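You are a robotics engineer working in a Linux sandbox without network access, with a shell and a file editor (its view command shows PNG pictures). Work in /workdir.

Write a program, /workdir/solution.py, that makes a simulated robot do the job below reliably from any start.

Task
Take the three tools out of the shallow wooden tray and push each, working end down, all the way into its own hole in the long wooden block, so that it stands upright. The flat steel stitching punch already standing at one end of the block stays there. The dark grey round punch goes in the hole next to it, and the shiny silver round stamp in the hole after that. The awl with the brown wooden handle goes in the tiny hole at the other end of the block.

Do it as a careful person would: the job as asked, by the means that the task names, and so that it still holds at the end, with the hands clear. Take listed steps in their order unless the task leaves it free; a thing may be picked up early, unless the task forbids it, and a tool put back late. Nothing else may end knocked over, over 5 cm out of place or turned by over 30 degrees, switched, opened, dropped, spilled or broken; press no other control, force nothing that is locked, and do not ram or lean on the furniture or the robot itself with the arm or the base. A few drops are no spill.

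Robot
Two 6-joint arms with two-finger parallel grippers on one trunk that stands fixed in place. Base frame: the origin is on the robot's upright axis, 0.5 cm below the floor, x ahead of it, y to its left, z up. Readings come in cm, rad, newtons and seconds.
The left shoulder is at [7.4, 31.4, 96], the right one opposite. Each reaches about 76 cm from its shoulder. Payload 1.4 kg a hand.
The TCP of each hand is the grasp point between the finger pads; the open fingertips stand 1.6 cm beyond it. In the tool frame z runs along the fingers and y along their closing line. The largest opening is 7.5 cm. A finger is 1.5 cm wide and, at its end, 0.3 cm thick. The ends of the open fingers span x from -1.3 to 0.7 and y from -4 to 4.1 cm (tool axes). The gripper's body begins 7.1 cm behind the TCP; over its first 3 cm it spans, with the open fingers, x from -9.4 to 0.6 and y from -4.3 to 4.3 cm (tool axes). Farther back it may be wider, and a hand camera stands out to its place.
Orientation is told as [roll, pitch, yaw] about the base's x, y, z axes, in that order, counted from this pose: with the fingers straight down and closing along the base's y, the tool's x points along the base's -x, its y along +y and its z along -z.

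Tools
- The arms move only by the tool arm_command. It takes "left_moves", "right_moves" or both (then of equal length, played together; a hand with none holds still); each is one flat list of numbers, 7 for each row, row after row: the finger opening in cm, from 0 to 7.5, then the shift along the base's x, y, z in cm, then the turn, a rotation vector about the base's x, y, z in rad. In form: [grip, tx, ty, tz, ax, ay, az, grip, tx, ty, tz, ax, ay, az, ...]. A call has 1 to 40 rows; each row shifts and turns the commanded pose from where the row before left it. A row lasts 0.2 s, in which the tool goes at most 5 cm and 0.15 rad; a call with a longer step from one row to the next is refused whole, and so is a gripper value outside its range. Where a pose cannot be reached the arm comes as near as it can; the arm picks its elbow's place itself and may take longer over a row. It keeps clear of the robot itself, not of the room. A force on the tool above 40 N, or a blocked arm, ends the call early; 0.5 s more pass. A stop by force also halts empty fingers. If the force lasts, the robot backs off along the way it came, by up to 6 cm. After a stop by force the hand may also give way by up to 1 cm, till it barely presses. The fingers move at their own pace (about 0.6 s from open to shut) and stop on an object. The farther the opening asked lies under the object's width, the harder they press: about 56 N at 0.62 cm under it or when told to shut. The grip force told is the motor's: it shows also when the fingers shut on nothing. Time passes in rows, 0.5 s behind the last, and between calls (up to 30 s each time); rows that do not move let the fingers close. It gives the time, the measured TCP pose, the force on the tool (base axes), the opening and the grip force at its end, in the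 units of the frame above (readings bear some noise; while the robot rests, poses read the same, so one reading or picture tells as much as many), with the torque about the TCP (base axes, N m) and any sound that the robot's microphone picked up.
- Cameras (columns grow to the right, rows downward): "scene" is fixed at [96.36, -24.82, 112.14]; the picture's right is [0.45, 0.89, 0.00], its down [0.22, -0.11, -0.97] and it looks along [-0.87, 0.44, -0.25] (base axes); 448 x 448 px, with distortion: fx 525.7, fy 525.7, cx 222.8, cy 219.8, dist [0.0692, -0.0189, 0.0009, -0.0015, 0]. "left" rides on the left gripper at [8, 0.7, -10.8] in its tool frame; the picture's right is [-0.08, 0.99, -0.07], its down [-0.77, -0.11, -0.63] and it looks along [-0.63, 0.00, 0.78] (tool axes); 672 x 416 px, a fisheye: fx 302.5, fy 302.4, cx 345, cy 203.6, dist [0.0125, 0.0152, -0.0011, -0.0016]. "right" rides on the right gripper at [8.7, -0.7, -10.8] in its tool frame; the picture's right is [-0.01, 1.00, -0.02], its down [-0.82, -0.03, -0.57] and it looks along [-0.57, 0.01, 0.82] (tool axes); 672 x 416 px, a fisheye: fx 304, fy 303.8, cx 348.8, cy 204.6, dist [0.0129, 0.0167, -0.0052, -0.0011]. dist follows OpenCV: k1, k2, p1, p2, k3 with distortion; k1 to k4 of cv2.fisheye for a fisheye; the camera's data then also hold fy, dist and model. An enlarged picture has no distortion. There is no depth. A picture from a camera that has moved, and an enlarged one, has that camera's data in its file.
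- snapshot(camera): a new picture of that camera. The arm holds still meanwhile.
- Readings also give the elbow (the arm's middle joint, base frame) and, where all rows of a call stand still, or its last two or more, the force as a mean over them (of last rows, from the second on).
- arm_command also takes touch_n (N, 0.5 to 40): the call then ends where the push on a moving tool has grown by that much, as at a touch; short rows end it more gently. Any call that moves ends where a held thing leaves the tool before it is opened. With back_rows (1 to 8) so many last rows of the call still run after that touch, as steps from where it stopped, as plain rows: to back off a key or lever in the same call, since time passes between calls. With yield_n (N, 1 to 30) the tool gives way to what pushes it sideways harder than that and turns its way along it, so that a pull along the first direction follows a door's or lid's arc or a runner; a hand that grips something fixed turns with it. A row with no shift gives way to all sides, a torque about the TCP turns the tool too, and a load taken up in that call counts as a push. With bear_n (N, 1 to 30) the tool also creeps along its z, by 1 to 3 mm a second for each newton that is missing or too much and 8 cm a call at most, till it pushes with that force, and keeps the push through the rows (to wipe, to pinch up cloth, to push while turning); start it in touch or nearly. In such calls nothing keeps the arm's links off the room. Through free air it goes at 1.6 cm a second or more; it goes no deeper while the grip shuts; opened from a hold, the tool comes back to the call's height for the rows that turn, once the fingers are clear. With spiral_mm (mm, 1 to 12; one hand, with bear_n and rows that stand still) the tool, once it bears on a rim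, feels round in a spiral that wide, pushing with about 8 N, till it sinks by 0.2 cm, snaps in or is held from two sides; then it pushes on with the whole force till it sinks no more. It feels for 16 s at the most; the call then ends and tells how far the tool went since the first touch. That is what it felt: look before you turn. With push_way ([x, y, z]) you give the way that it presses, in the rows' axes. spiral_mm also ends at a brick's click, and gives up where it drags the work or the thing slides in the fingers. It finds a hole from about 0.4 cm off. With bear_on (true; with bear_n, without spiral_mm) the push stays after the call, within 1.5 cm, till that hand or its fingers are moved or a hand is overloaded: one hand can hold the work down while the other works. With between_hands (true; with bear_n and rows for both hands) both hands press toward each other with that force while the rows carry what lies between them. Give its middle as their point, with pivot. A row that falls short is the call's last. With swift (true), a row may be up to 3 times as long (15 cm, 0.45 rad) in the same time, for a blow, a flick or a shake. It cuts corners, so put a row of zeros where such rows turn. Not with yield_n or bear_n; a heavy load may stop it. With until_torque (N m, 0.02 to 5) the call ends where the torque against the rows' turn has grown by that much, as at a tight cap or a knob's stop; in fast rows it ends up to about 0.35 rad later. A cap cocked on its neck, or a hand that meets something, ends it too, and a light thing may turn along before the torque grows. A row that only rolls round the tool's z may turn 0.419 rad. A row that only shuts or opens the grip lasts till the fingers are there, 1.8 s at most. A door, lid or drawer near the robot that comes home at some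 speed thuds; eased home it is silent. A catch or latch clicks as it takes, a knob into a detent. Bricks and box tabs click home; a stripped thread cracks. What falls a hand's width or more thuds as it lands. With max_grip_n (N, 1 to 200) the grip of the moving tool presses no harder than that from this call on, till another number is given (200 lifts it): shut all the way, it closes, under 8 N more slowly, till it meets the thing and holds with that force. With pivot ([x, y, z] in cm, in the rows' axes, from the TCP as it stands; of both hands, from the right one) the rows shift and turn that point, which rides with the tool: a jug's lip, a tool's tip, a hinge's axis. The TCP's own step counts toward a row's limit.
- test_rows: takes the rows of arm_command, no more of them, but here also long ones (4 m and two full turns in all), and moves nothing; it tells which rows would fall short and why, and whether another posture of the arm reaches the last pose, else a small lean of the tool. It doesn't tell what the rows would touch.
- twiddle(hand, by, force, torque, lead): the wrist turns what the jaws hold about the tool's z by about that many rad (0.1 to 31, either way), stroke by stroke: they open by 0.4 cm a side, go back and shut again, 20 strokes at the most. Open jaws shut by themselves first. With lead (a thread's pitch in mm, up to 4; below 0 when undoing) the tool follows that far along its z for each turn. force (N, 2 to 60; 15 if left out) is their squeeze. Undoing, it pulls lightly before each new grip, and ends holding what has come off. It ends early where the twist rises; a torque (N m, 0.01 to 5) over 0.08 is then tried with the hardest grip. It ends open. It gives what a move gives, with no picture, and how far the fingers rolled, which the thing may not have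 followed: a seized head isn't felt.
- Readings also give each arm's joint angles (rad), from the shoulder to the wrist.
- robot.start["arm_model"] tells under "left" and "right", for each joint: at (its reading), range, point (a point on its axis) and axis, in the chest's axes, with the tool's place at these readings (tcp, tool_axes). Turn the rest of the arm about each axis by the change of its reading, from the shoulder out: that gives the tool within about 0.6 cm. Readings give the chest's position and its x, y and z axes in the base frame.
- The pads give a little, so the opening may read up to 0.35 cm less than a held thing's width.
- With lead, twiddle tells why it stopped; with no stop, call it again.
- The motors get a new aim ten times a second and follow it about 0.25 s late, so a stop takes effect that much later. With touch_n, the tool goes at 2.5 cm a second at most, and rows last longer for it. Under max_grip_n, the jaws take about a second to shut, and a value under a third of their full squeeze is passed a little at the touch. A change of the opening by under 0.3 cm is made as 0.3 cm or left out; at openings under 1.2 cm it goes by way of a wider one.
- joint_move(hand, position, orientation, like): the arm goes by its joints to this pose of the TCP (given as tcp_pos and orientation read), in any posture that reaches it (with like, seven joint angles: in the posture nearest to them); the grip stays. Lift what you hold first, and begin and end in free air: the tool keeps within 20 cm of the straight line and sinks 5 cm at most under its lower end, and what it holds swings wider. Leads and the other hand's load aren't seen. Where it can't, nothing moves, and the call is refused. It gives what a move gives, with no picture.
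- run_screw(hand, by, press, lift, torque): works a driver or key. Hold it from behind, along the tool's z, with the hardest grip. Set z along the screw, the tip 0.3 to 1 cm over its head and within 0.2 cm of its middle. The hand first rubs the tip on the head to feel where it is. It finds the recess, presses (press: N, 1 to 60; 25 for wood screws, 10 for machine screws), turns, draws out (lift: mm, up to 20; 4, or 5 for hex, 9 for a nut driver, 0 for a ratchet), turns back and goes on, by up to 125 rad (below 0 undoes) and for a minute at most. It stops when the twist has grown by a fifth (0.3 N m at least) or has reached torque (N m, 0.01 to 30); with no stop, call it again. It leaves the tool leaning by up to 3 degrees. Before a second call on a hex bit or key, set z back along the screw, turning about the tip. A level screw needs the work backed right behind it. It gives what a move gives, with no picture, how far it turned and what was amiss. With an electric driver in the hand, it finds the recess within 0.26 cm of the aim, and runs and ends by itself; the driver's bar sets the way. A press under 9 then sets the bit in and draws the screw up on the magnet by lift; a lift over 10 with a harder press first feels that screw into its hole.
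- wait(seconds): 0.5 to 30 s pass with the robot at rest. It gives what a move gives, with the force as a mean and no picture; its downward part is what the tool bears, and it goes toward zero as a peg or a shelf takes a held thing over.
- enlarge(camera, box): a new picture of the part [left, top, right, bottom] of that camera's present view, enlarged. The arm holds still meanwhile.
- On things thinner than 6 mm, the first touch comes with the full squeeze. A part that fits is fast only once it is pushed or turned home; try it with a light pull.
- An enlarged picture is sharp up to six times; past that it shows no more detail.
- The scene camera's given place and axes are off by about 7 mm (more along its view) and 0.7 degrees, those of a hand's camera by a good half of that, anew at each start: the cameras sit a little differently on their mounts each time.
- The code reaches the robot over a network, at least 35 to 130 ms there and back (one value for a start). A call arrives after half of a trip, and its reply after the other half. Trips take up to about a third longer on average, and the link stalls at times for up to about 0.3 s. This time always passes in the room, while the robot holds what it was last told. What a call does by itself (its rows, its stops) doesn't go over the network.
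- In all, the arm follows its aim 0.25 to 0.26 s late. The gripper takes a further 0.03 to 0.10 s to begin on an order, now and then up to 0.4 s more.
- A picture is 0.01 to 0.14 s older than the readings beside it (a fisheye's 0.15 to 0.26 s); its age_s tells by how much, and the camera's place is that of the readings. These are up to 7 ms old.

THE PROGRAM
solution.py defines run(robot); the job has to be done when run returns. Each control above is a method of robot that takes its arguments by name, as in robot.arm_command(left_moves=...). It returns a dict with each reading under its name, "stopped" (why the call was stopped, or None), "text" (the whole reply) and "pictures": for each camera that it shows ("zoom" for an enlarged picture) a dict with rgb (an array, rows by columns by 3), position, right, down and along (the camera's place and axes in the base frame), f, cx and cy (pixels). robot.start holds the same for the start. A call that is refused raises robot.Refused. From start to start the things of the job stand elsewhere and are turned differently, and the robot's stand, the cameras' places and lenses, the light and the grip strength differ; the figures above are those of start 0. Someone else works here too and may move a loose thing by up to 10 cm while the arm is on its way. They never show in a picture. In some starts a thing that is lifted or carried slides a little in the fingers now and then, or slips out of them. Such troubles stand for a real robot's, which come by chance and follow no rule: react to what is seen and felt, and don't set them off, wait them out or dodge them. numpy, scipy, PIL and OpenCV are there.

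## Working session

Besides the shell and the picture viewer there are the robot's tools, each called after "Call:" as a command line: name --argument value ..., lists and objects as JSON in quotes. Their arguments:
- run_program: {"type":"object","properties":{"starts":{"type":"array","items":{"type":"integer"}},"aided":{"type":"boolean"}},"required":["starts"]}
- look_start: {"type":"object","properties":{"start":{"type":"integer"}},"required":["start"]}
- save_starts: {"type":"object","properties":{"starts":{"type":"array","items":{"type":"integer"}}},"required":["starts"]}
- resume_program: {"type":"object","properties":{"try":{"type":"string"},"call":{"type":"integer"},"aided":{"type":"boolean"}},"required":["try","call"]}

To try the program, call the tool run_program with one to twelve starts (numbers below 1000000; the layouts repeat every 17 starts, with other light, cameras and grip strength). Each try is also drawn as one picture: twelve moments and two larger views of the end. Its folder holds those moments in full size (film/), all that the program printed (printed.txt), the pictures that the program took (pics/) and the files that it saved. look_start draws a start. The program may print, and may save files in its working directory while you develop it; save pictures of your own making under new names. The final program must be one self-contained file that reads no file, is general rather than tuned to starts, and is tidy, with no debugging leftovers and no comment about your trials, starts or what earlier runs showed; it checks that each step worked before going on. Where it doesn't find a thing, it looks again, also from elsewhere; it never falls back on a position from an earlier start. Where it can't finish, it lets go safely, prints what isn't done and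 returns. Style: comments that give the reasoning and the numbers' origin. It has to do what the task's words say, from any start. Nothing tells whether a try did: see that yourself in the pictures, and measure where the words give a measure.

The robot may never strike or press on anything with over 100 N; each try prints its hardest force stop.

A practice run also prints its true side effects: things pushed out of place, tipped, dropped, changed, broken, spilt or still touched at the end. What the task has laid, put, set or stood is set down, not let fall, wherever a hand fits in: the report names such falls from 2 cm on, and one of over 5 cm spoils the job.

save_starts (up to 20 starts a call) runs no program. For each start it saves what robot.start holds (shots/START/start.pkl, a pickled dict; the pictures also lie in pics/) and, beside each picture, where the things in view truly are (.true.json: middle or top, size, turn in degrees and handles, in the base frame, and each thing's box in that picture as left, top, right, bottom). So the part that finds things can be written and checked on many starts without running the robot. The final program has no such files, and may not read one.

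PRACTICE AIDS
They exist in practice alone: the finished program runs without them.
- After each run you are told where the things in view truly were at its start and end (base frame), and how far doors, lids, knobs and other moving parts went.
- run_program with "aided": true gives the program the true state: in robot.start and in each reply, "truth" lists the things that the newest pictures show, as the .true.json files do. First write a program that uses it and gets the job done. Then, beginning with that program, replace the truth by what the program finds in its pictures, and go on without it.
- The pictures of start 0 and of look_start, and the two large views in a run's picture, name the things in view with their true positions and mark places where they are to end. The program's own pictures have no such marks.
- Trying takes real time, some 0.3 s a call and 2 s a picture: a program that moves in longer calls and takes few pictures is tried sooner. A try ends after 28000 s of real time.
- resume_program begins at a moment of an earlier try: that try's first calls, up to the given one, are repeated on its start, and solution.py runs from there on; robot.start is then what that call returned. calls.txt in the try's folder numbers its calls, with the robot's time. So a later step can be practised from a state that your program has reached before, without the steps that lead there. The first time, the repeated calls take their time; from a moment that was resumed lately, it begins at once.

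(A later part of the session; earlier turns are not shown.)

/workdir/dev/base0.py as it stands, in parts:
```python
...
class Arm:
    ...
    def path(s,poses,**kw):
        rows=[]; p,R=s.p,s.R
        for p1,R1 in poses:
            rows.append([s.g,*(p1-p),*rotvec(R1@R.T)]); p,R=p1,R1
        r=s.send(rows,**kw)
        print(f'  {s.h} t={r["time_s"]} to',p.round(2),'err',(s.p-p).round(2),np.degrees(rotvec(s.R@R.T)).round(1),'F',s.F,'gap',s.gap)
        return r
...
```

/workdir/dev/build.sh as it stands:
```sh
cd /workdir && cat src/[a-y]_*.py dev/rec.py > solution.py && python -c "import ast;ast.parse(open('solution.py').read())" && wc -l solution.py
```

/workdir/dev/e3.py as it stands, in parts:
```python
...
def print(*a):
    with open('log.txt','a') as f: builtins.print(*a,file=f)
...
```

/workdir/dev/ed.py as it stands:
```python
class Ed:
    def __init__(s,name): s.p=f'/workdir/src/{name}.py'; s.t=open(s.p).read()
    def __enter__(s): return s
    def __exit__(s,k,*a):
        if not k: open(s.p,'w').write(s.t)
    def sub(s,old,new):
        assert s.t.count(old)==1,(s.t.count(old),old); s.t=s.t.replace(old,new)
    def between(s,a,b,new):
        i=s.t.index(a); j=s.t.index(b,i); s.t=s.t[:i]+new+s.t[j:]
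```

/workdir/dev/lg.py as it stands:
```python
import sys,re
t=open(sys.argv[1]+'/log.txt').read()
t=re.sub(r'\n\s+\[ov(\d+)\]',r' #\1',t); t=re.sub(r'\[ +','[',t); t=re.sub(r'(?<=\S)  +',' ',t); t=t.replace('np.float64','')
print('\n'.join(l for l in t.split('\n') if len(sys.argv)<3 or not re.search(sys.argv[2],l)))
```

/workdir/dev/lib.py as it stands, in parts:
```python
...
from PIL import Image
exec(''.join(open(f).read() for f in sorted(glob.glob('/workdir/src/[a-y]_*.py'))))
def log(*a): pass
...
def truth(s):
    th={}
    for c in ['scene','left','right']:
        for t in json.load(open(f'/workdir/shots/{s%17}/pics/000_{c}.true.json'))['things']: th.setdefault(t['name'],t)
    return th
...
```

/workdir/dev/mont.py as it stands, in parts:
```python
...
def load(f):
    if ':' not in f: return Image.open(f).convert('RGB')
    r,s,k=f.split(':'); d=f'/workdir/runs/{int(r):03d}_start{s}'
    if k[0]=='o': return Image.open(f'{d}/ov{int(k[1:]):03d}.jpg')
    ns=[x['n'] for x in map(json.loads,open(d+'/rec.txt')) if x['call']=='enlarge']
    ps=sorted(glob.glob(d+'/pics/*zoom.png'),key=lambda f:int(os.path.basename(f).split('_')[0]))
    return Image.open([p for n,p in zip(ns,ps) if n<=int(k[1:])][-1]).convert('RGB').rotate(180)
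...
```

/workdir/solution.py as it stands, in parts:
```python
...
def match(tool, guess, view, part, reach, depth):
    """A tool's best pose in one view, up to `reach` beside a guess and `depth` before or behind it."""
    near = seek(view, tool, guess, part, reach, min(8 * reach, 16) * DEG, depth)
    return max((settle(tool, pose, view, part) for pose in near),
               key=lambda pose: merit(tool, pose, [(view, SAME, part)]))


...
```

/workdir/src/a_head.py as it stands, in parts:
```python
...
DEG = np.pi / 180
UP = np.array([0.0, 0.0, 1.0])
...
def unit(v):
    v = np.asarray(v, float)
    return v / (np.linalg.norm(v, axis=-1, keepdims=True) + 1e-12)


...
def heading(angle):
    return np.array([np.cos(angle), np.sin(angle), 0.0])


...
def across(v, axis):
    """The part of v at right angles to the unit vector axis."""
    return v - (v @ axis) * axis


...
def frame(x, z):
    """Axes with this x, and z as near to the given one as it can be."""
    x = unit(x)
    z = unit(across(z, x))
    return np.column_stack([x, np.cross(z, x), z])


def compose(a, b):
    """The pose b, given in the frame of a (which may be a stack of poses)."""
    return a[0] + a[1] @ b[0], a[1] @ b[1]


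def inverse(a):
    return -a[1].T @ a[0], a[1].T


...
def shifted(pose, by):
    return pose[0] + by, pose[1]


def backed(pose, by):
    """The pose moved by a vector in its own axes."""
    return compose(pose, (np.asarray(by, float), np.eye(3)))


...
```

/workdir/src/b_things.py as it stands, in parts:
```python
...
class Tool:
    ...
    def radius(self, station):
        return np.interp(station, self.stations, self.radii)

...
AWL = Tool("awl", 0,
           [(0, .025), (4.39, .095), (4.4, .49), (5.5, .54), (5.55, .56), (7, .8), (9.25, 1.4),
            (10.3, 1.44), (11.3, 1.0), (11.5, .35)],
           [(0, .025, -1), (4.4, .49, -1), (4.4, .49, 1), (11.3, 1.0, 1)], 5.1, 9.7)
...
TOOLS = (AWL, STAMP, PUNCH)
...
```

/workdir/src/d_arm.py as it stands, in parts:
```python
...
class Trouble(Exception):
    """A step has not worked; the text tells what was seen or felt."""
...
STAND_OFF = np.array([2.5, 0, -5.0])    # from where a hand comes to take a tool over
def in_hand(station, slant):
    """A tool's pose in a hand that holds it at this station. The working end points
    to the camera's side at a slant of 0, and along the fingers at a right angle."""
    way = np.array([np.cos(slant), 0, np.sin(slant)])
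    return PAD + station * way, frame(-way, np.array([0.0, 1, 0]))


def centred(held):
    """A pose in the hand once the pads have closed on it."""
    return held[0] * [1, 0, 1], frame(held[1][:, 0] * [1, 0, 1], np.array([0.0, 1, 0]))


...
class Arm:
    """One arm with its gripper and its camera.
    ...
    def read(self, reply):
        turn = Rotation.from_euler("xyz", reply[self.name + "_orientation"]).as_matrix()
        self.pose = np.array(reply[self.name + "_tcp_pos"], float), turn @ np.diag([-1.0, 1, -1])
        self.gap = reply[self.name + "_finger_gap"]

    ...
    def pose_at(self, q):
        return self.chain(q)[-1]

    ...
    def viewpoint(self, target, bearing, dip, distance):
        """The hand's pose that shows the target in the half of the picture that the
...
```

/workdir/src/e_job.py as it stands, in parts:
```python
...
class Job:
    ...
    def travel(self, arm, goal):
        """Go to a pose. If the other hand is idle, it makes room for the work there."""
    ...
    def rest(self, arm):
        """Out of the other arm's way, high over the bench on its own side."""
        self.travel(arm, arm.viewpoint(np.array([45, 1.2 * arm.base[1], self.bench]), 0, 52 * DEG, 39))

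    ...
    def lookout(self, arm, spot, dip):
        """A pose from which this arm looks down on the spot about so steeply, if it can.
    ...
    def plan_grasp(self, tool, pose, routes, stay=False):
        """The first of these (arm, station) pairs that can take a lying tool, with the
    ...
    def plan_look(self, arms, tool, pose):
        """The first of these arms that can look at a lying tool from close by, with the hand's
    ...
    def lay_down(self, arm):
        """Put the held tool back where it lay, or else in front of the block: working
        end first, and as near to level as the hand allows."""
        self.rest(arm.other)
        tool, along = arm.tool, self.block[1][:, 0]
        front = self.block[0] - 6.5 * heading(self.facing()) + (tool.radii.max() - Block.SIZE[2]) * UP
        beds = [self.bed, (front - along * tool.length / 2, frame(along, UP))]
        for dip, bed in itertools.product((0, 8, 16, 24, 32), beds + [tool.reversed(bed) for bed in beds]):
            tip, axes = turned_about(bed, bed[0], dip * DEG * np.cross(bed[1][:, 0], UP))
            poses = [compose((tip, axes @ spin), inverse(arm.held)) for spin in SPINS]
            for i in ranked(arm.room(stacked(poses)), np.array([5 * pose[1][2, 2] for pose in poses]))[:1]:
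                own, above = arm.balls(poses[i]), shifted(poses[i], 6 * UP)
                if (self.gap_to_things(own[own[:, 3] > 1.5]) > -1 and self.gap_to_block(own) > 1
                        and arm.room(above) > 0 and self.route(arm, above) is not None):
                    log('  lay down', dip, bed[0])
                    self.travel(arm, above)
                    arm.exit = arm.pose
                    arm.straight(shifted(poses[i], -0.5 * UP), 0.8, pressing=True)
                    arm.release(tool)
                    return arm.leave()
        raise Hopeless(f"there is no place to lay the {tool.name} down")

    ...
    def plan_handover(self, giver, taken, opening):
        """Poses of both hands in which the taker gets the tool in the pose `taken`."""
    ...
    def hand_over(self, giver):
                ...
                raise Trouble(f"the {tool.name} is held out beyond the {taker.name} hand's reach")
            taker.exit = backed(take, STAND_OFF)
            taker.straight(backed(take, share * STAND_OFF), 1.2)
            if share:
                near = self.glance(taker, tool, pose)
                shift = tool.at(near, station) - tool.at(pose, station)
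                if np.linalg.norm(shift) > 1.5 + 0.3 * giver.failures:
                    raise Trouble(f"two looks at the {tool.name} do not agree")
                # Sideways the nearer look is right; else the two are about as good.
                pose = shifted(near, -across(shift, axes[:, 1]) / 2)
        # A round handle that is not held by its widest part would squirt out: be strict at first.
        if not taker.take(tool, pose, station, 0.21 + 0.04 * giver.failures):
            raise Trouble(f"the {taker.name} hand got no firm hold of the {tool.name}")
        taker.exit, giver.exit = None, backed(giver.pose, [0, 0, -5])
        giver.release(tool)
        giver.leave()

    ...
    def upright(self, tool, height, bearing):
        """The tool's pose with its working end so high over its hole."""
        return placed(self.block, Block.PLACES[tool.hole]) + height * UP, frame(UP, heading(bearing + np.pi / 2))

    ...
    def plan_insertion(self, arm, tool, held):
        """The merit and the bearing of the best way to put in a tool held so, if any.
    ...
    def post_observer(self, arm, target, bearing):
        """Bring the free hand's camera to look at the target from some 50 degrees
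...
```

```bash
cd /workdir && for r in 022_start322 022_start315 021_start220; do python dev/lg.py runs/$r 'block |sight|pad|steer|posts|travel' | cut -c1-200 | awk '/take left/{f=1} /block\?/{if(f)exit} f' ; echo; done
```

```text
  take left 1.3 [-4.2, 4.3, 1.0] [-1.0, 1.0, 0.6]
  handover [41.51 1.03 92.14] [0.61 -0.61 0.5 ] 0.31 1.08 6 [-0.67 0.34 1.73 0.24 -0.08 0.08] [0.22 0.8 1.09 0.99 1.13 -0.04]
measure [(0.71), (0.56)] [(1.49), (1.02)] [45.56 -0.63 95.06] [-1.35 0.4 1.08] [0.43 -0.77 0.47] [-1. -13.5 0.74] [] #006 #007
measure [(0.76)] [(1.6)] [46.02 0.07 94.79] [-0.51 -0.15 0.7 ] [0.53 -0.73 0.44] [-2.31 5.76 0.75] [] #008 #009
glance 0.86 [1.38 0.42 -0.76] [0.16 -0.39 -0.11] #010
TROUBLE 44 126.4 two looks at the awl do not agree
  handover [41.51 1.62 92.14] [0.61 -0.61 0.5 ] 0.35 1.08 6 [-0.66 0.32 1.75 0.24 -0.09 0.08] [0.24 0.8 1.1 0.96 1.13 -0.01]
measure [(0.89), (0.38)] [(1.71), (0.47)] [45.68 -0.11 94.67] [-1.27 0.16 1.16] [0.54 -0.71 0.45] [-2.12 -6.97 1.47] [] #011 #012
glance 0.94 [0.89 0.62 -0.1 ] [-0.78 -0.82 0.54] #013
  take right 0.0 [2.5, -2.6, 1.2] [-2.2, -0.6, 0.7]
TROUBLE 57 168.8 the right hand got no firm hold of the awl
  handover [41.51 1.99 92.14] [0.61 -0.61 0.5 ] 0.35 1.07 6 [-0.65 0.32 1.76 0.24 -0.1 0.09] [0.24 0.8 1.1 0.94 1.13 0.01]
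measure [(0.85), (0.43)] [(1.66), (0.51)] [45.77 0.31 94.67] [-1.3 0.11 0.97] [0.51 -0.68 0.53] [1.39 -7.57 -1.05] [] #014 #015
glance 0.95 [0.89 0.6 -0.1 ] [-0.71 0.44 0.5 ] #016
  take right 2.74 [2.0, -3.1, 0.6] [-1.2, -1.5, 1.1]

  take left 1.29 [-5.7, 3.7, -0.1] [3.5, 0.5, 2.0]
  handover [41.09 3.29 93.15] [0.48 -0.84 0.26] 0.39 1.3 6 [-0.54 0.57 1.29 0.8 -0.52 0.36] [0.21 0.55 1.73 0.17 1.09 0.81]
measure [(0.78), (0.39)] [(1.57), (0.75)] [43.81 0. 93.83] [-0.46 -0. 0.69] [0.49 -0.81 0.32] [3.78 -0.14 -2.65] [] #006 #007
glance 0.85 [1.13 -0.08 0.14] [-2.34 1.88 1.63] #008
  take right 0.0 [3.4, -3.1, 0.8] [-2.7, 0.0, 0.5]
TROUBLE 41 122.3 the right hand got no firm hold of the awl
  handover [41.09 4.19 93.15] [0.48 -0.84 0.26] 0.4 1.28 6 [-0.53 0.55 1.32 0.8 -0.52 0.38] [0.23 0.55 1.74 0.13 1.08 0.85]
measure [(0.77), (0.38)] [(1.61), (0.88)] [44.42 0.98 94.34] [-0.53 0.16 0.99] [0.42 -0.83 0.35] [3.58 -4.59 -2.54] [] #009 #010
glance 0.84 [1.02 0. -0.36] [-0.87 1.01 0.61] #011
  take right 2.71 [2.6, -1.6, 0.3] [-1.8, -1.3, 1.5]

  take left 1.26 [-3.7, 4.2, 0.5] [-0.2, 0.6, 1.0]
  handover [41.56 0.92 91.87] [0.61 -0.61 0.5 ] 0.31 1.19 6 [-0.67 0.34 1.73 0.25 -0.08 0.08] [0.22 0.81 1.1 0.98 1.13 -0.04]
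measure [(0.62), (0.41)] [(1.46), (0.67)] [46.19 -0.72 94.36] [-1.92 0. 1.19] [0.44 -0.76 0.47] [-0.84 -12.87 0.61] [] #006 #007
glance 0.91 [1.3 0.83 -0.21] [-1.6 0.1 1.11] #008
  take right 0.0 [5.3, -6.2, -0.8] [0.3, -1.0, 0.5]
TROUBLE 49 114.5 the right hand got no firm hold of the awl
  handover [41.56 1.47 91.87] [0.61 -0.61 0.5 ] 0.35 1.19 6 [-0.66 0.33 1.74 0.25 -0.09 0.08] [0.23 0.8 1.1 0.96 1.13 -0.02]
measure [(0.96), (0.37)] [(1.82), (0.64)] [46.02 -0.34 94.38] [-1.15 -0.19 1.01] [0.51 -0.68 0.53] [1.69 -7.27 -1.27] [] #009 #010
glance 0.96 [0.54 0.75 0.08] [-0.63 1.24 0.45] #011
  take right 2.72 [2.1, -3.5, -0.3] [-3.4, -0.9, 0.0]
```

```bash
cd /workdir && cat dev/t25.py; python dev/t25.py '02[12]_*' | tail -70 | cut -c1-170
```

```text
# hand-over errors: glance shift and final pad place in the tool's frame
exec(open('/workdir/dev/lib.py').read())
import re
TOOL={t.name:t for t in TOOLS}; rows={}
for d in sorted(sum([glob.glob(f'/workdir/runs/{r}') for r in sys.argv[1:]],[])):
    F={f['ov']:f for f in map(json.loads,open(d+'/fits.txt'))}
    L=open(d+'/log.txt').read().replace('np.float64','').split('\n'); ovs=[]; pend=None
    for l in L:
        n=[float(x) for x in re.findall(r'-?\d+\.?\d*',l)]; l=l.strip()
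        if l.startswith('[ov'): ovs.append(int(n[0]))
        if l.startswith('measure'): M=re.findall(r'\[([^\]]*)\]',l); side=float(M[3].split()[1]); tilt=float(M[5].split()[1])
        if l.startswith('take right'):
            g,m=F[ovs[-1]],F[ovs[-2]]; tool=TOOL[g['items'][0][0]]
            G,Mp=[(np.array(x['items'][0][1]),np.array(x['items'][0][2])) for x in (g,m)]
            if G[0][2]<86: continue
            sh=tool.at(G,9)-tool.at(Mp,9); tw=unit(across(G[0]-np.array(g['eye']),G[1][:,0]))
            pend=[d[-3:],side,tilt,sh@G[1][:,0],sh@tw,n[0]]; rows.setdefault(tool.name,[]).append(pend)
        if l.startswith('pad') and pend:
            pend+= [n[0]-tool.rear_grip,n[1]]; pend=None
for k,R in rows.items():
    print(k,'(start side tilt | glance along,depth | gap | err station,depth)')
    o=[f"{r[0]} {r[1]:+.1f} {r[2]:+3.0f}|{r[3]:+.1f} {r[4]:+.1f}|{r[5]:.2f}|"+(f"{r[6]:+.1f} {r[7]:+.1f}" if len(r)>6 else '  MISS   ') for r in R]
    for i in range(0,len(o),4): print('   '.join(o[i:i+4]))
awl (start side tilt | glance along,depth | gap | err station,depth)
117 +0.4  +2|+0.1 -0.2|2.68|-0.1 +0.3   212 +0.9  +4|+0.2 -0.2|2.75|-0.2 +0.3   214 -0.9  -3|+0.3 +0.3|2.70|-0.2 +0.3   219 +0.2  +1|+0.1 -0.1|2.69|-0.1 +0.5
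220 +0.0 -13|-0.6 -1.1|0.00|  MISS      220 -0.2  -7|-0.4 -0.2|2.72|+0.5 +0.5   221 -0.8  +5|+0.1 -0.0|2.74|-0.4 +0.2   314 +1.0  +1|-0.1 +0.0|2.74|-0.0 +0.1
315 -0.0  -0|-0.8 -0.7|0.00|  MISS      315 +0.2  -5|-0.3 -1.0|2.71|+0.3 +0.8   316 -1.0  -4|+0.4 -0.0|2.70|-0.1 +0.3   317 -0.3  -2|-0.3 -0.4|2.74|+0.1 +0.3
318 +1.1  -0|-0.1 +0.1|2.73|+0.0 +0.1   319 +1.4  +3|-0.2 +0.5|2.70|-0.6 +0.4   320 +1.2  -6|-0.1 +0.0|2.70|-0.1 +0.3   321 +0.2  +2|+0.1 -0.2|2.70|-0.0 +0.4
322 +0.2  -7|-0.4 -0.7|0.00|  MISS      322 +0.1  -8|-0.4 -0.7|2.74|+0.3 +0.3
round stamp (start side tilt | glance along,depth | gap | err station,depth)
117 -0.4  -4|+0.4 +0.4|0.64|-0.3 +0.3   212 -0.7  -1|-0.1 +0.2|0.68|-0.2 +0.6   214 -0.7  -3|+0.4 +0.0|0.64|-0.3 +0.5   219 -0.4  -3|+0.2 +0.7|0.64|-0.3 +0.6
220 +0.1  -3|+0.1 -0.2|0.67|-0.1 +0.2   221 -1.0  +2|+0.3 +0.0|0.67|-0.2 +0.7   314 -0.7  +1|-0.2 +0.2|0.67|-0.0 +0.2   315 +0.2  +5|+0.2 +0.6|0.66|-0.8 +0.7
316 -0.9  -3|+0.3 +0.1|0.65|-0.2 +0.3   317 -1.1  -3|+0.1 +0.6|0.69|-0.3 +0.4   318 -0.7  -3|+0.0 +0.5|0.66|-0.2 +0.5   319 +1.2  +1|+0.2 -0.4|0.68|-0.1 +0.2
320 +0.6  -7|+0.7 -0.0|0.67|-0.7 +0.2   321 -0.5  -4|-0.2 +0.5|0.66|-0.1 +0.2   322 +0.1  +0|+0.1 +1.0|0.66|-0.2 +0.3
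round punch (start side tilt | glance along,depth | gap | err station,depth)
117 -0.3  -3|-0.1 -0.1|0.90|-0.0 -0.3   212 +0.7  +6|+0.5 -0.1|0.92|-0.3 +0.0   214 -0.3  -4|+0.4 -0.2|0.90|-0.1 +0.1   219 -1.0  -2|+0.1 +0.0|0.90|+0.1 +0.3
220 +0.0  -8|+0.1 +0.0|0.95|+0.1 -0.5   221 +1.1  -0|+0.0 +0.3|0.93|-0.1 -0.3   314 -0.5  -4|-0.1 -0.2|0.91|-0.1 +0.6   315 +0.0  +0|+0.5 +0.1|0.92|-0.1 -0.5
316 +1.5  +1|+0.1 -0.1|0.90|-0.1 -0.1   317 -1.6  -3|+0.0 +0.2|0.92|+0.1 -0.1   318 -1.1  -3|+0.2 -0.2|0.91|+0.1 -0.2   319 +1.2  +2|+0.1 -0.1|0.90|+0.1 -0.1
320 +0.5  -6|+0.2 +0.0|0.91|+0.3 -0.6   321 -0.9  -3|+0.1 -0.1|0.94|-0.0 -0.4   322 -0.1  -0|+0.2 +0.3|0.90|+0.3 -0.2
```

```bash
cd /workdir && python - <<'E'
exec(open('dev/ed.py').read())
with Ed('e_job') as e:
    e.sub("""                # Sideways the nearer look is right; else the two are about as good.
                pose = shifted(near, -across(shift, axes[:, 1]) / 2)
""","""                # The nearer look is the better one, except for the distance of a thin shaft.
                pose = near if tool is AWL else shifted(near, -across(shift, axes[:, 1]) / 2)
""")
E
sh dev/build.sh; cat > dev/t31.py <<'E'
exec(open('/workdir/dev/lib.py').read())
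for s in range(17):
    t=truth(s); 
    g=lambda n:(np.array(t[n].get('centre') or t[n].get('top'))[:2].round(0).tolist(),round(t[n].get('turn',t[n].get('yaw',0)) or 0)) if n in t else None
    print(s,g('finished work tray'),g('tool block'),g('scratch awl'),g('awl hole'))
E
python dev/t31.py; ls dev
```

```text
1616 solution.py
0 ([40.0, 23.0], -96) ([47.0, -1.0], -91) ([40.0, 20.0], 128) ([46.0, -8.0], -91)
1 ([44.0, 21.0], -96) ([48.0, -8.0], -94) ([44.0, 16.0], 6) ([47.0, -15.0], -94)
2 ([45.0, 5.0], -77) ([49.0, -24.0], -105) ([45.0, 1.0], -179) ([47.0, -31.0], -105)
3 ([51.0, -0.0], -110) ([53.0, -26.0], -73) ([49.0, -4.0], 93) ([55.0, -33.0], -73)
4 ([47.0, 24.0], -74) ([52.0, -2.0], -83) ([48.0, 21.0], 107) ([53.0, -9.0], -83)
5 ([44.0, 14.0], -71) ([50.0, -12.0], -87) ([45.0, 10.0], 131) ([51.0, -19.0], -87)
6 ([48.0, 24.0], -80) ([50.0, -4.0], -69) ([49.0, 20.0], 178) ([53.0, -10.0], -69)
7 ([42.0, 9.0], -92) ([41.0, -18.0], -99) ([42.0, 5.0], 166) ([40.0, -25.0], -99)
8 ([52.0, -3.0], -77) ([51.0, -29.0], -77) ([53.0, -6.0], 147) ([53.0, -36.0], -77)
9 ([45.0, -1.0], -105) ([47.0, -26.0], -73) ([44.0, -5.0], 21) ([49.0, -33.0], -73)
10 ([50.0, 21.0], -103) ([53.0, -6.0], -102) ([49.0, 18.0], 155) ([51.0, -13.0], -102)
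11 ([45.0, 2.0], -82) ([47.0, -26.0], -73) ([45.0, -1.0], 142) ([49.0, -32.0], -73)
12 ([51.0, 18.0], -73) ([58.0, -9.0], -67) ([52.0, 14.0], 150) ([61.0, -15.0], -67)
13 ([44.0, 32.0], -72) ([48.0, 5.0], -89) ([45.0, 29.0], -174) ([48.0, -2.0], -89)
14 ([49.0, 18.0], -78) ([54.0, -7.0], -85) ([50.0, 15.0], 180) ([54.0, -14.0], -85)
15 ([47.0, -2.0], -101) ([52.0, -29.0], -67) ([46.0, -5.0], 25) ([55.0, -36.0], -67)
16 ([45.0, -1.0], -96) ([47.0, -26.0], -88) ([45.0, -4.0], 128) ([47.0, -33.0], -88)
a.out
b.out
base0.py
build.sh
c1.pkl
c2.pkl
cands.pkl
cands_a.pkl
cands_b.pkl
cands_c.pkl
cands_d.pkl
dir_a.pkl
dir_b.pkl
e1.py
e2.py
e3.py
e4.py
e5.py
e6.py
ed.py
feas.py
fing0.py
fing1.py
holes0.py
j1.py
kin0.py
lg.py
lib.py
m.png
m_left.png
m_right.png
m_scene.png
mont.py
o0.txt
o1.txt
ov.py
prof0.py
rec.py
st.py
summ.py
t1.py
t10.py
t11.py
t12.py
t13.py
t14.py
t15.py
t16.py
t17.py
t18.py
t19.py
t2.py
t20.py
t21.py
t22.py
t23.py
t24.py
t25.py
t3.py
t30.py
t31.py
t4.py
t5.out
t5.py
t6.py
t7.py
t8.py
t9.py
t9b.py
```

```bash
cd /workdir && cat > dev/t32.py <<'E'
# kinematic dry run of the whole plan on random layouts, wider than those seen
exec(open('/workdir/dev/lib.py').read())
from multiprocessing import Pool
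class R: pass
start=pickle.load(open('/workdir/shots/0/start.pkl','rb'))
def one(seed):
    rng=np.random.default_rng(seed); r=R(); r.start=start
    tray=np.array([rng.uniform(38,56),rng.uniform(-8,37),rng.uniform(79,81.5)]); ty=rng.uniform(-115,-65)*DEG
    blk=tray+[rng.uniform(-2,8),rng.uniform(-30,-23),4]; by=rng.uniform(65,118)*DEG
    job=Job(r); job.block=(blk,frame(heading(by),UP)); job.bench=tray[2]
    def follow(self,path,pressing=False):
        for q in path:
            if min((q-self.LOW).min(),(self.HIGH-q).min())<-0.01: raise Trouble('limit')
        self.pose=self.pose_at(path[-1])
    Arm.follow=follow
    out=[]
    for tool,off in zip(TOOLS,(4,0,-5.5)):
        for a in job.arms: a.tool=None; a.opening=7.5; a.pose=a.viewpoint(np.array([45,1.2*a.base[1],job.bench]),0,52*DEG,39)
        ang=ty+np.pi/2+np.pi*rng.integers(2)+rng.uniform(-.1,.1) if tool is not AWL else rng.uniform(0,2*np.pi)
        mid=tray+off*heading(ty)+(0.6+tool.radii.max()*.8)*UP; ax=heading(ang)+(0.1*(tool is AWL))*UP
        pose=mid-tool.length/2*unit(ax),frame(ax,UP); job.tray=tray; st='placers'
        try:
            placers=[arm for arm in (job.right,job.left) if job.slants(arm,tool)]
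            if not placers: raise Trouble('')
            routes=[(arm.other,tool.front_grip) for arm in placers]+[(arm,tool.rear_grip) for arm in placers]
            st='grasp'; arm,station,grasp=job.plan_grasp(tool,pose,routes)
            st='look'; a2,post=job.plan_look((arm,arm.other),tool,pose); job.travel(a2,post)
            job.travel(arm,backed(grasp,[0,0,-7])); arm.tool,arm.held=tool,centred(compose(inverse(grasp),pose)); arm.opening=0; arm.gap=2*tool.radius(station)
            way=arm.name[0]
            for k in range(4):
                if arm.station()>tool.rear_grip-2 and job.plan_insertion(arm,tool,arm.held): break
                st='handover'+way; taker=arm.other
                station,slants=tool.front_grip,np.array([220,200,240,330,310])*DEG
                if arm.station()<(tool.front_grip+tool.rear_grip)/2: station,slants=tool.rear_grip,job.slants(taker,tool)
                op=2*tool.radius(station)+2.6
                slant,plan=next((p for p in ((s,job.plan_handover(arm,in_hand(station,s),op)) for s in slants) if p[1]),(None,None))
                if not plan: raise Trouble('')
                job.travel(arm,plan[0]); taker.opening=7.5; job.travel(taker,backed(plan[1],1.2*STAND_OFF))
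                taker.pose=plan[1]; taker.tool,taker.held,taker.opening,taker.gap=tool,in_hand(station,slant),0,2*tool.radius(station)
                arm.tool=None; arm.opening=3; arm.pose=backed(arm.pose,[0,0,-5]); arm=taker; way+=arm.name[0]
            st='insert'+way; job.rest(arm.other)
            p=job.lookout(arm,blk-4*UP,68)
            if p: job.travel(arm,p)
            plan=job.plan_insertion(arm,tool,arm.held)
            job.travel(arm,compose(job.upright(tool,3.5,plan[1]),inverse(centred(arm.held))))
            st='observer'+way; job.post_observer(arm.other,job.upright(tool,3,0)[0],plan[1])
            job.standing.add(tool); out.append(way)
        except Trouble as e: out.append(f'FAIL {st} {e} ang{np.degrees(ang)%360:.0f}')
    return tray.round(0)[:2],blk.round(0)[:2],round(by/DEG),out
if __name__=='__main__':
    n=0
    with Pool(2) as P:
        for t,b,y,o in P.imap(one,range(int(sys.argv[1]))):
            if o!=['lr']*3: print(t,b,y,o); n+=1
    print(n)
E
time python dev/t32.py 120
```

```text
[54. -5.] [ 59. -35.] 68 ['rlr', 'rlr', 'lr']
[51. -7.] [ 55. -36.] 97 ['rlr', 'lr', 'lr']
[53. -8.] [ 58. -36.] 95 ['lr', 'rlr', 'lr']
[55. -5.] [ 53. -34.] 90 ['rlr', 'rlr', 'lr']
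[56. -6.] [ 63. -35.] 82 ['rlr', 'rlr', 'lr']
[54. -1.] [ 57. -29.] 102 ['rlr', 'lr', 'lr']
6
real	2m26.359s
user	4m41.863s
sys	0m2.435s
```

```bash
cd /workdir && cat > dev/final.py <<'E'
# builds the final solution.py from src/ without the development lines
import glob,re,ast,sys
t=''.join(open(f).read() for f in sorted(glob.glob('/workdir/src/[a-y]_*.py')))
L=[l for l in t.split('\n') if not (l.rstrip().endswith('# DEV') or re.match(r'\s*(log|show)\(',l))]
t='\n'.join(L); t=re.sub(r'\n+(# -{20,})',r'\n\n\n\1',t).rstrip()+'\n'
ast.parse(t); open(sys.argv[1],'w').write(t); print(t.count('\n'),'lines')
for i,l in enumerate(t.split('\n')):
    if len(l)>int(sys.argv[2]): print(i+1,len(l),l.strip()[:130])
E
python dev/final.py /tmp/f.py 110; python -m pyflakes /tmp/f.py 2>&1 | head
```

```text
1541 lines
417 111 slope = np.column_stack([((view.pixels(placed(seen, points + 0.01 * e)) - pixels) * normals).sum(1)
441 120 chart = Chart(view, (middle, frame(across(view.axes[:, 0], toward), toward)), reach, 1.5 * size, cell, shape.signed)
462 116 steps = [view.contrast(tool, compose(link, pose), end + inward * np.r_[near, -near]) @ np.repeat([1, -1], 8) / 8
538 115 near = (match(tool, backed(line, [s, 0, 0]), view, None, 0.6, 2 * doubt) for s in range(-steps, steps + 1))
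594 113 tried += [(scores[at], shifted(pose, chart.shifts[at])) for at in chart.peaks(scores, heading(angle), 4)]
634 112 scale = np.clip(np.linalg.norm(way), 0.85, 1.15)    # a row that seems too long is nearer than the plane
775 117 return np.vstack([balls(traced([edge, edge * [1, -1, 1]], 1.0)[0], 0.3), balls(traced([plate], 1.8)[0], 1.6),
965 117 detours = [None, (0, 0, 7), (0, 10 * side, 2), (-8, 0, 4), (0, 10 * side, 9), (0, 0, 13), (-8, 10 * side, 4)]
1049 118 support, seen = find_block(view, spot + Block.SIZE * UP, np.array([16, 13]), np.arange(0, 360, 2.5) * DEG)
1073 117 return min(2.5, 25 * arm.room(pose), self.gap_to_things(own), gap_between(own, fixed) - 2 if held else 9)
1131 114 for i in ranked(np.minimum(arm.room(stack), arm.room(backed(stack, [0, 0, -7]))), self.varied(costs)):
1141 114 costs = [0.25 * abs(heading(bearing) @ pose[1][:, 0]) + 0.002 * abs(dip - 68) for bearing, dip in options]
1172 111 routes = [(arm.other, tool.front_grip) for arm in placers] + [(arm, tool.rear_grip) for arm in placers]
1316 113 return placed(self.block, Block.PLACES[tool.hole]) + height * UP, frame(UP, heading(bearing + np.pi / 2))
1341 113 return sorted(filter(plans.get, plans), key=lambda slant: 0.25 * abs(slant - 55 * DEG) - plans[slant][0])
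1348 114 poses = [arm.viewpoint(target, bearing + side * turn * DEG, dip * DEG, far) for turn, dip, far in options]
python3.13: No module named pyflakes
```

```bash
cd /workdir && python - <<'E'
t=open('dev/t32.py').read()
t=t.replace("    Arm.follow=follow\n","""    Arm.follow=follow; Arm.send=lambda self,rows: None
    import copy
    def lay(arm):
        j=copy.deepcopy(job); a=getattr(j,arm.name); j.bed=pose; got=[]
        globals()['log']=lambda *x: got.append(x)
        try: j.lay_down(a); x=[g for g in got if 'lay' in g[0]][0]; return f"{x[1]}{'B' if np.linalg.norm(x[2]-mid)<6.5 else 'F'}"
        except Trouble as e: return 'X('+str(e)[:14]+')'
""").replace("            way=arm.name[0]\n","            way=arm.name[0]+lay(arm)\n").replace("way+=arm.name[0]","way+=' '+arm.name[0]+lay(arm)")
open('dev/t33.py','w').write(t)
E
time python dev/t33.py 24
```

```text
[49.  4.] [ 56. -19.] 97 ['l0B r16B', 'l0B r24B', 'l0B r24B']
[47. 35.] [48.  8.] 109 ['l0B r24F', 'l0B rX(there is no pl)', 'l0B rX(there is no pl)']
[43.  5.] [ 47. -19.] 75 ['l0B r24B', 'l0B r16B', 'l0B r24B']
[40.  3.] [ 38. -24.] 90 ['l0B r24F', 'l0B r24B', 'l0B r24B']
[55. 15.] [ 59. -12.] 108 ['l0B r24F', 'l0B r16B', 'l0B r16B']
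[52. 28.] [51.  1.] 87 ['l0B r24B', 'l0B r24B', 'l0B r16F']
[48.  7.] [ 56. -18.] 101 ['l0B r24F', 'l0B r24B', 'l0B r24B']
[49. 32.] [50.  8.] 65 ['l0B r16F', 'l0B r24F', 'l0B r24F']
[44. 36.] [51.  9.] 88 ['l0B r16F', 'l0B r16F', 'l0B r16F']
[54.  5.] [ 59. -19.] 111 ['l0B r24B', 'l0B r24B', 'l0B r24B']
[55.  1.] [ 58. -28.] 102 ['l0B r24B', 'l0B r24B', 'l0B r24B']
[40. 14.] [40. -9.] 69 ['l0B r24F', 'l0B r24B', 'l0B r32B']
[43. 35.] [44.  6.] 101 ['l0B r24B', 'l0B rX(there is no pl)', 'l0B rX(there is no pl)']
[54. 30.] [52.  7.] 98 ['l0B r24F', 'l0B rX(there is no pl)', 'l0B rX(there is no pl)']
[53.  8.] [ 57. -18.] 105 ['l0B r24F', 'l0B r24B', 'l0B r24B']
[50. 29.] [54. -0.] 103 ['l0B r24F', 'l0B r24F', 'l0B r24F']
[48. 11.] [ 52. -18.] 111 ['l0B r24F', 'l0B r24B', 'l0B r24B']
[53. -1.] [ 53. -28.] 88 ['l0B r16B', 'l0B r24B', 'l0B r24B']
[45. 24.] [53. -2.] 99 ['l0B r16B', 'l0B r24B', 'l0B rX(there is no pl)']
[46. 34.] [47.  9.] 106 ['l0B r16B', 'l0B rX(there is no pl)', 'l0B rX(there is no pl)']
[43. 13.] [ 45. -17.] 70 ['l0B r24B', 'l0B r24B', 'l0B r24B']
[52. 19.] [56. -4.] 87 ['l0B r24F', 'l0B r16B', 'l0B r24B']
[45.  1.] [ 47. -22.] 110 ['l0B r24F', 'l0B r24B', 'l0B r24B']
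[50. 21.] [55. -3.] 76 ['l0B r24B', 'l0B r16B', 'l0B r16F']
24
real	0m48.014s
user	1m29.106s
sys	0m0.651s
```

```bash
cd /workdir && python - <<'E'
exec(open('dev/ed.py').read())
with Ed('e_job') as e:
    e.sub("""        beds = [self.bed, (front - along * tool.length / 2, frame(along, UP))]
""","""        beds = [self.bed] + [(front + (s - tool.length / 2) * along, frame(along, UP)) for s in (0, -7, 7)]
""")
E
time python dev/t33.py 24 | grep X
```

```text
real	1m3.149s
user	1m59.553s
sys	0m0.605s
```

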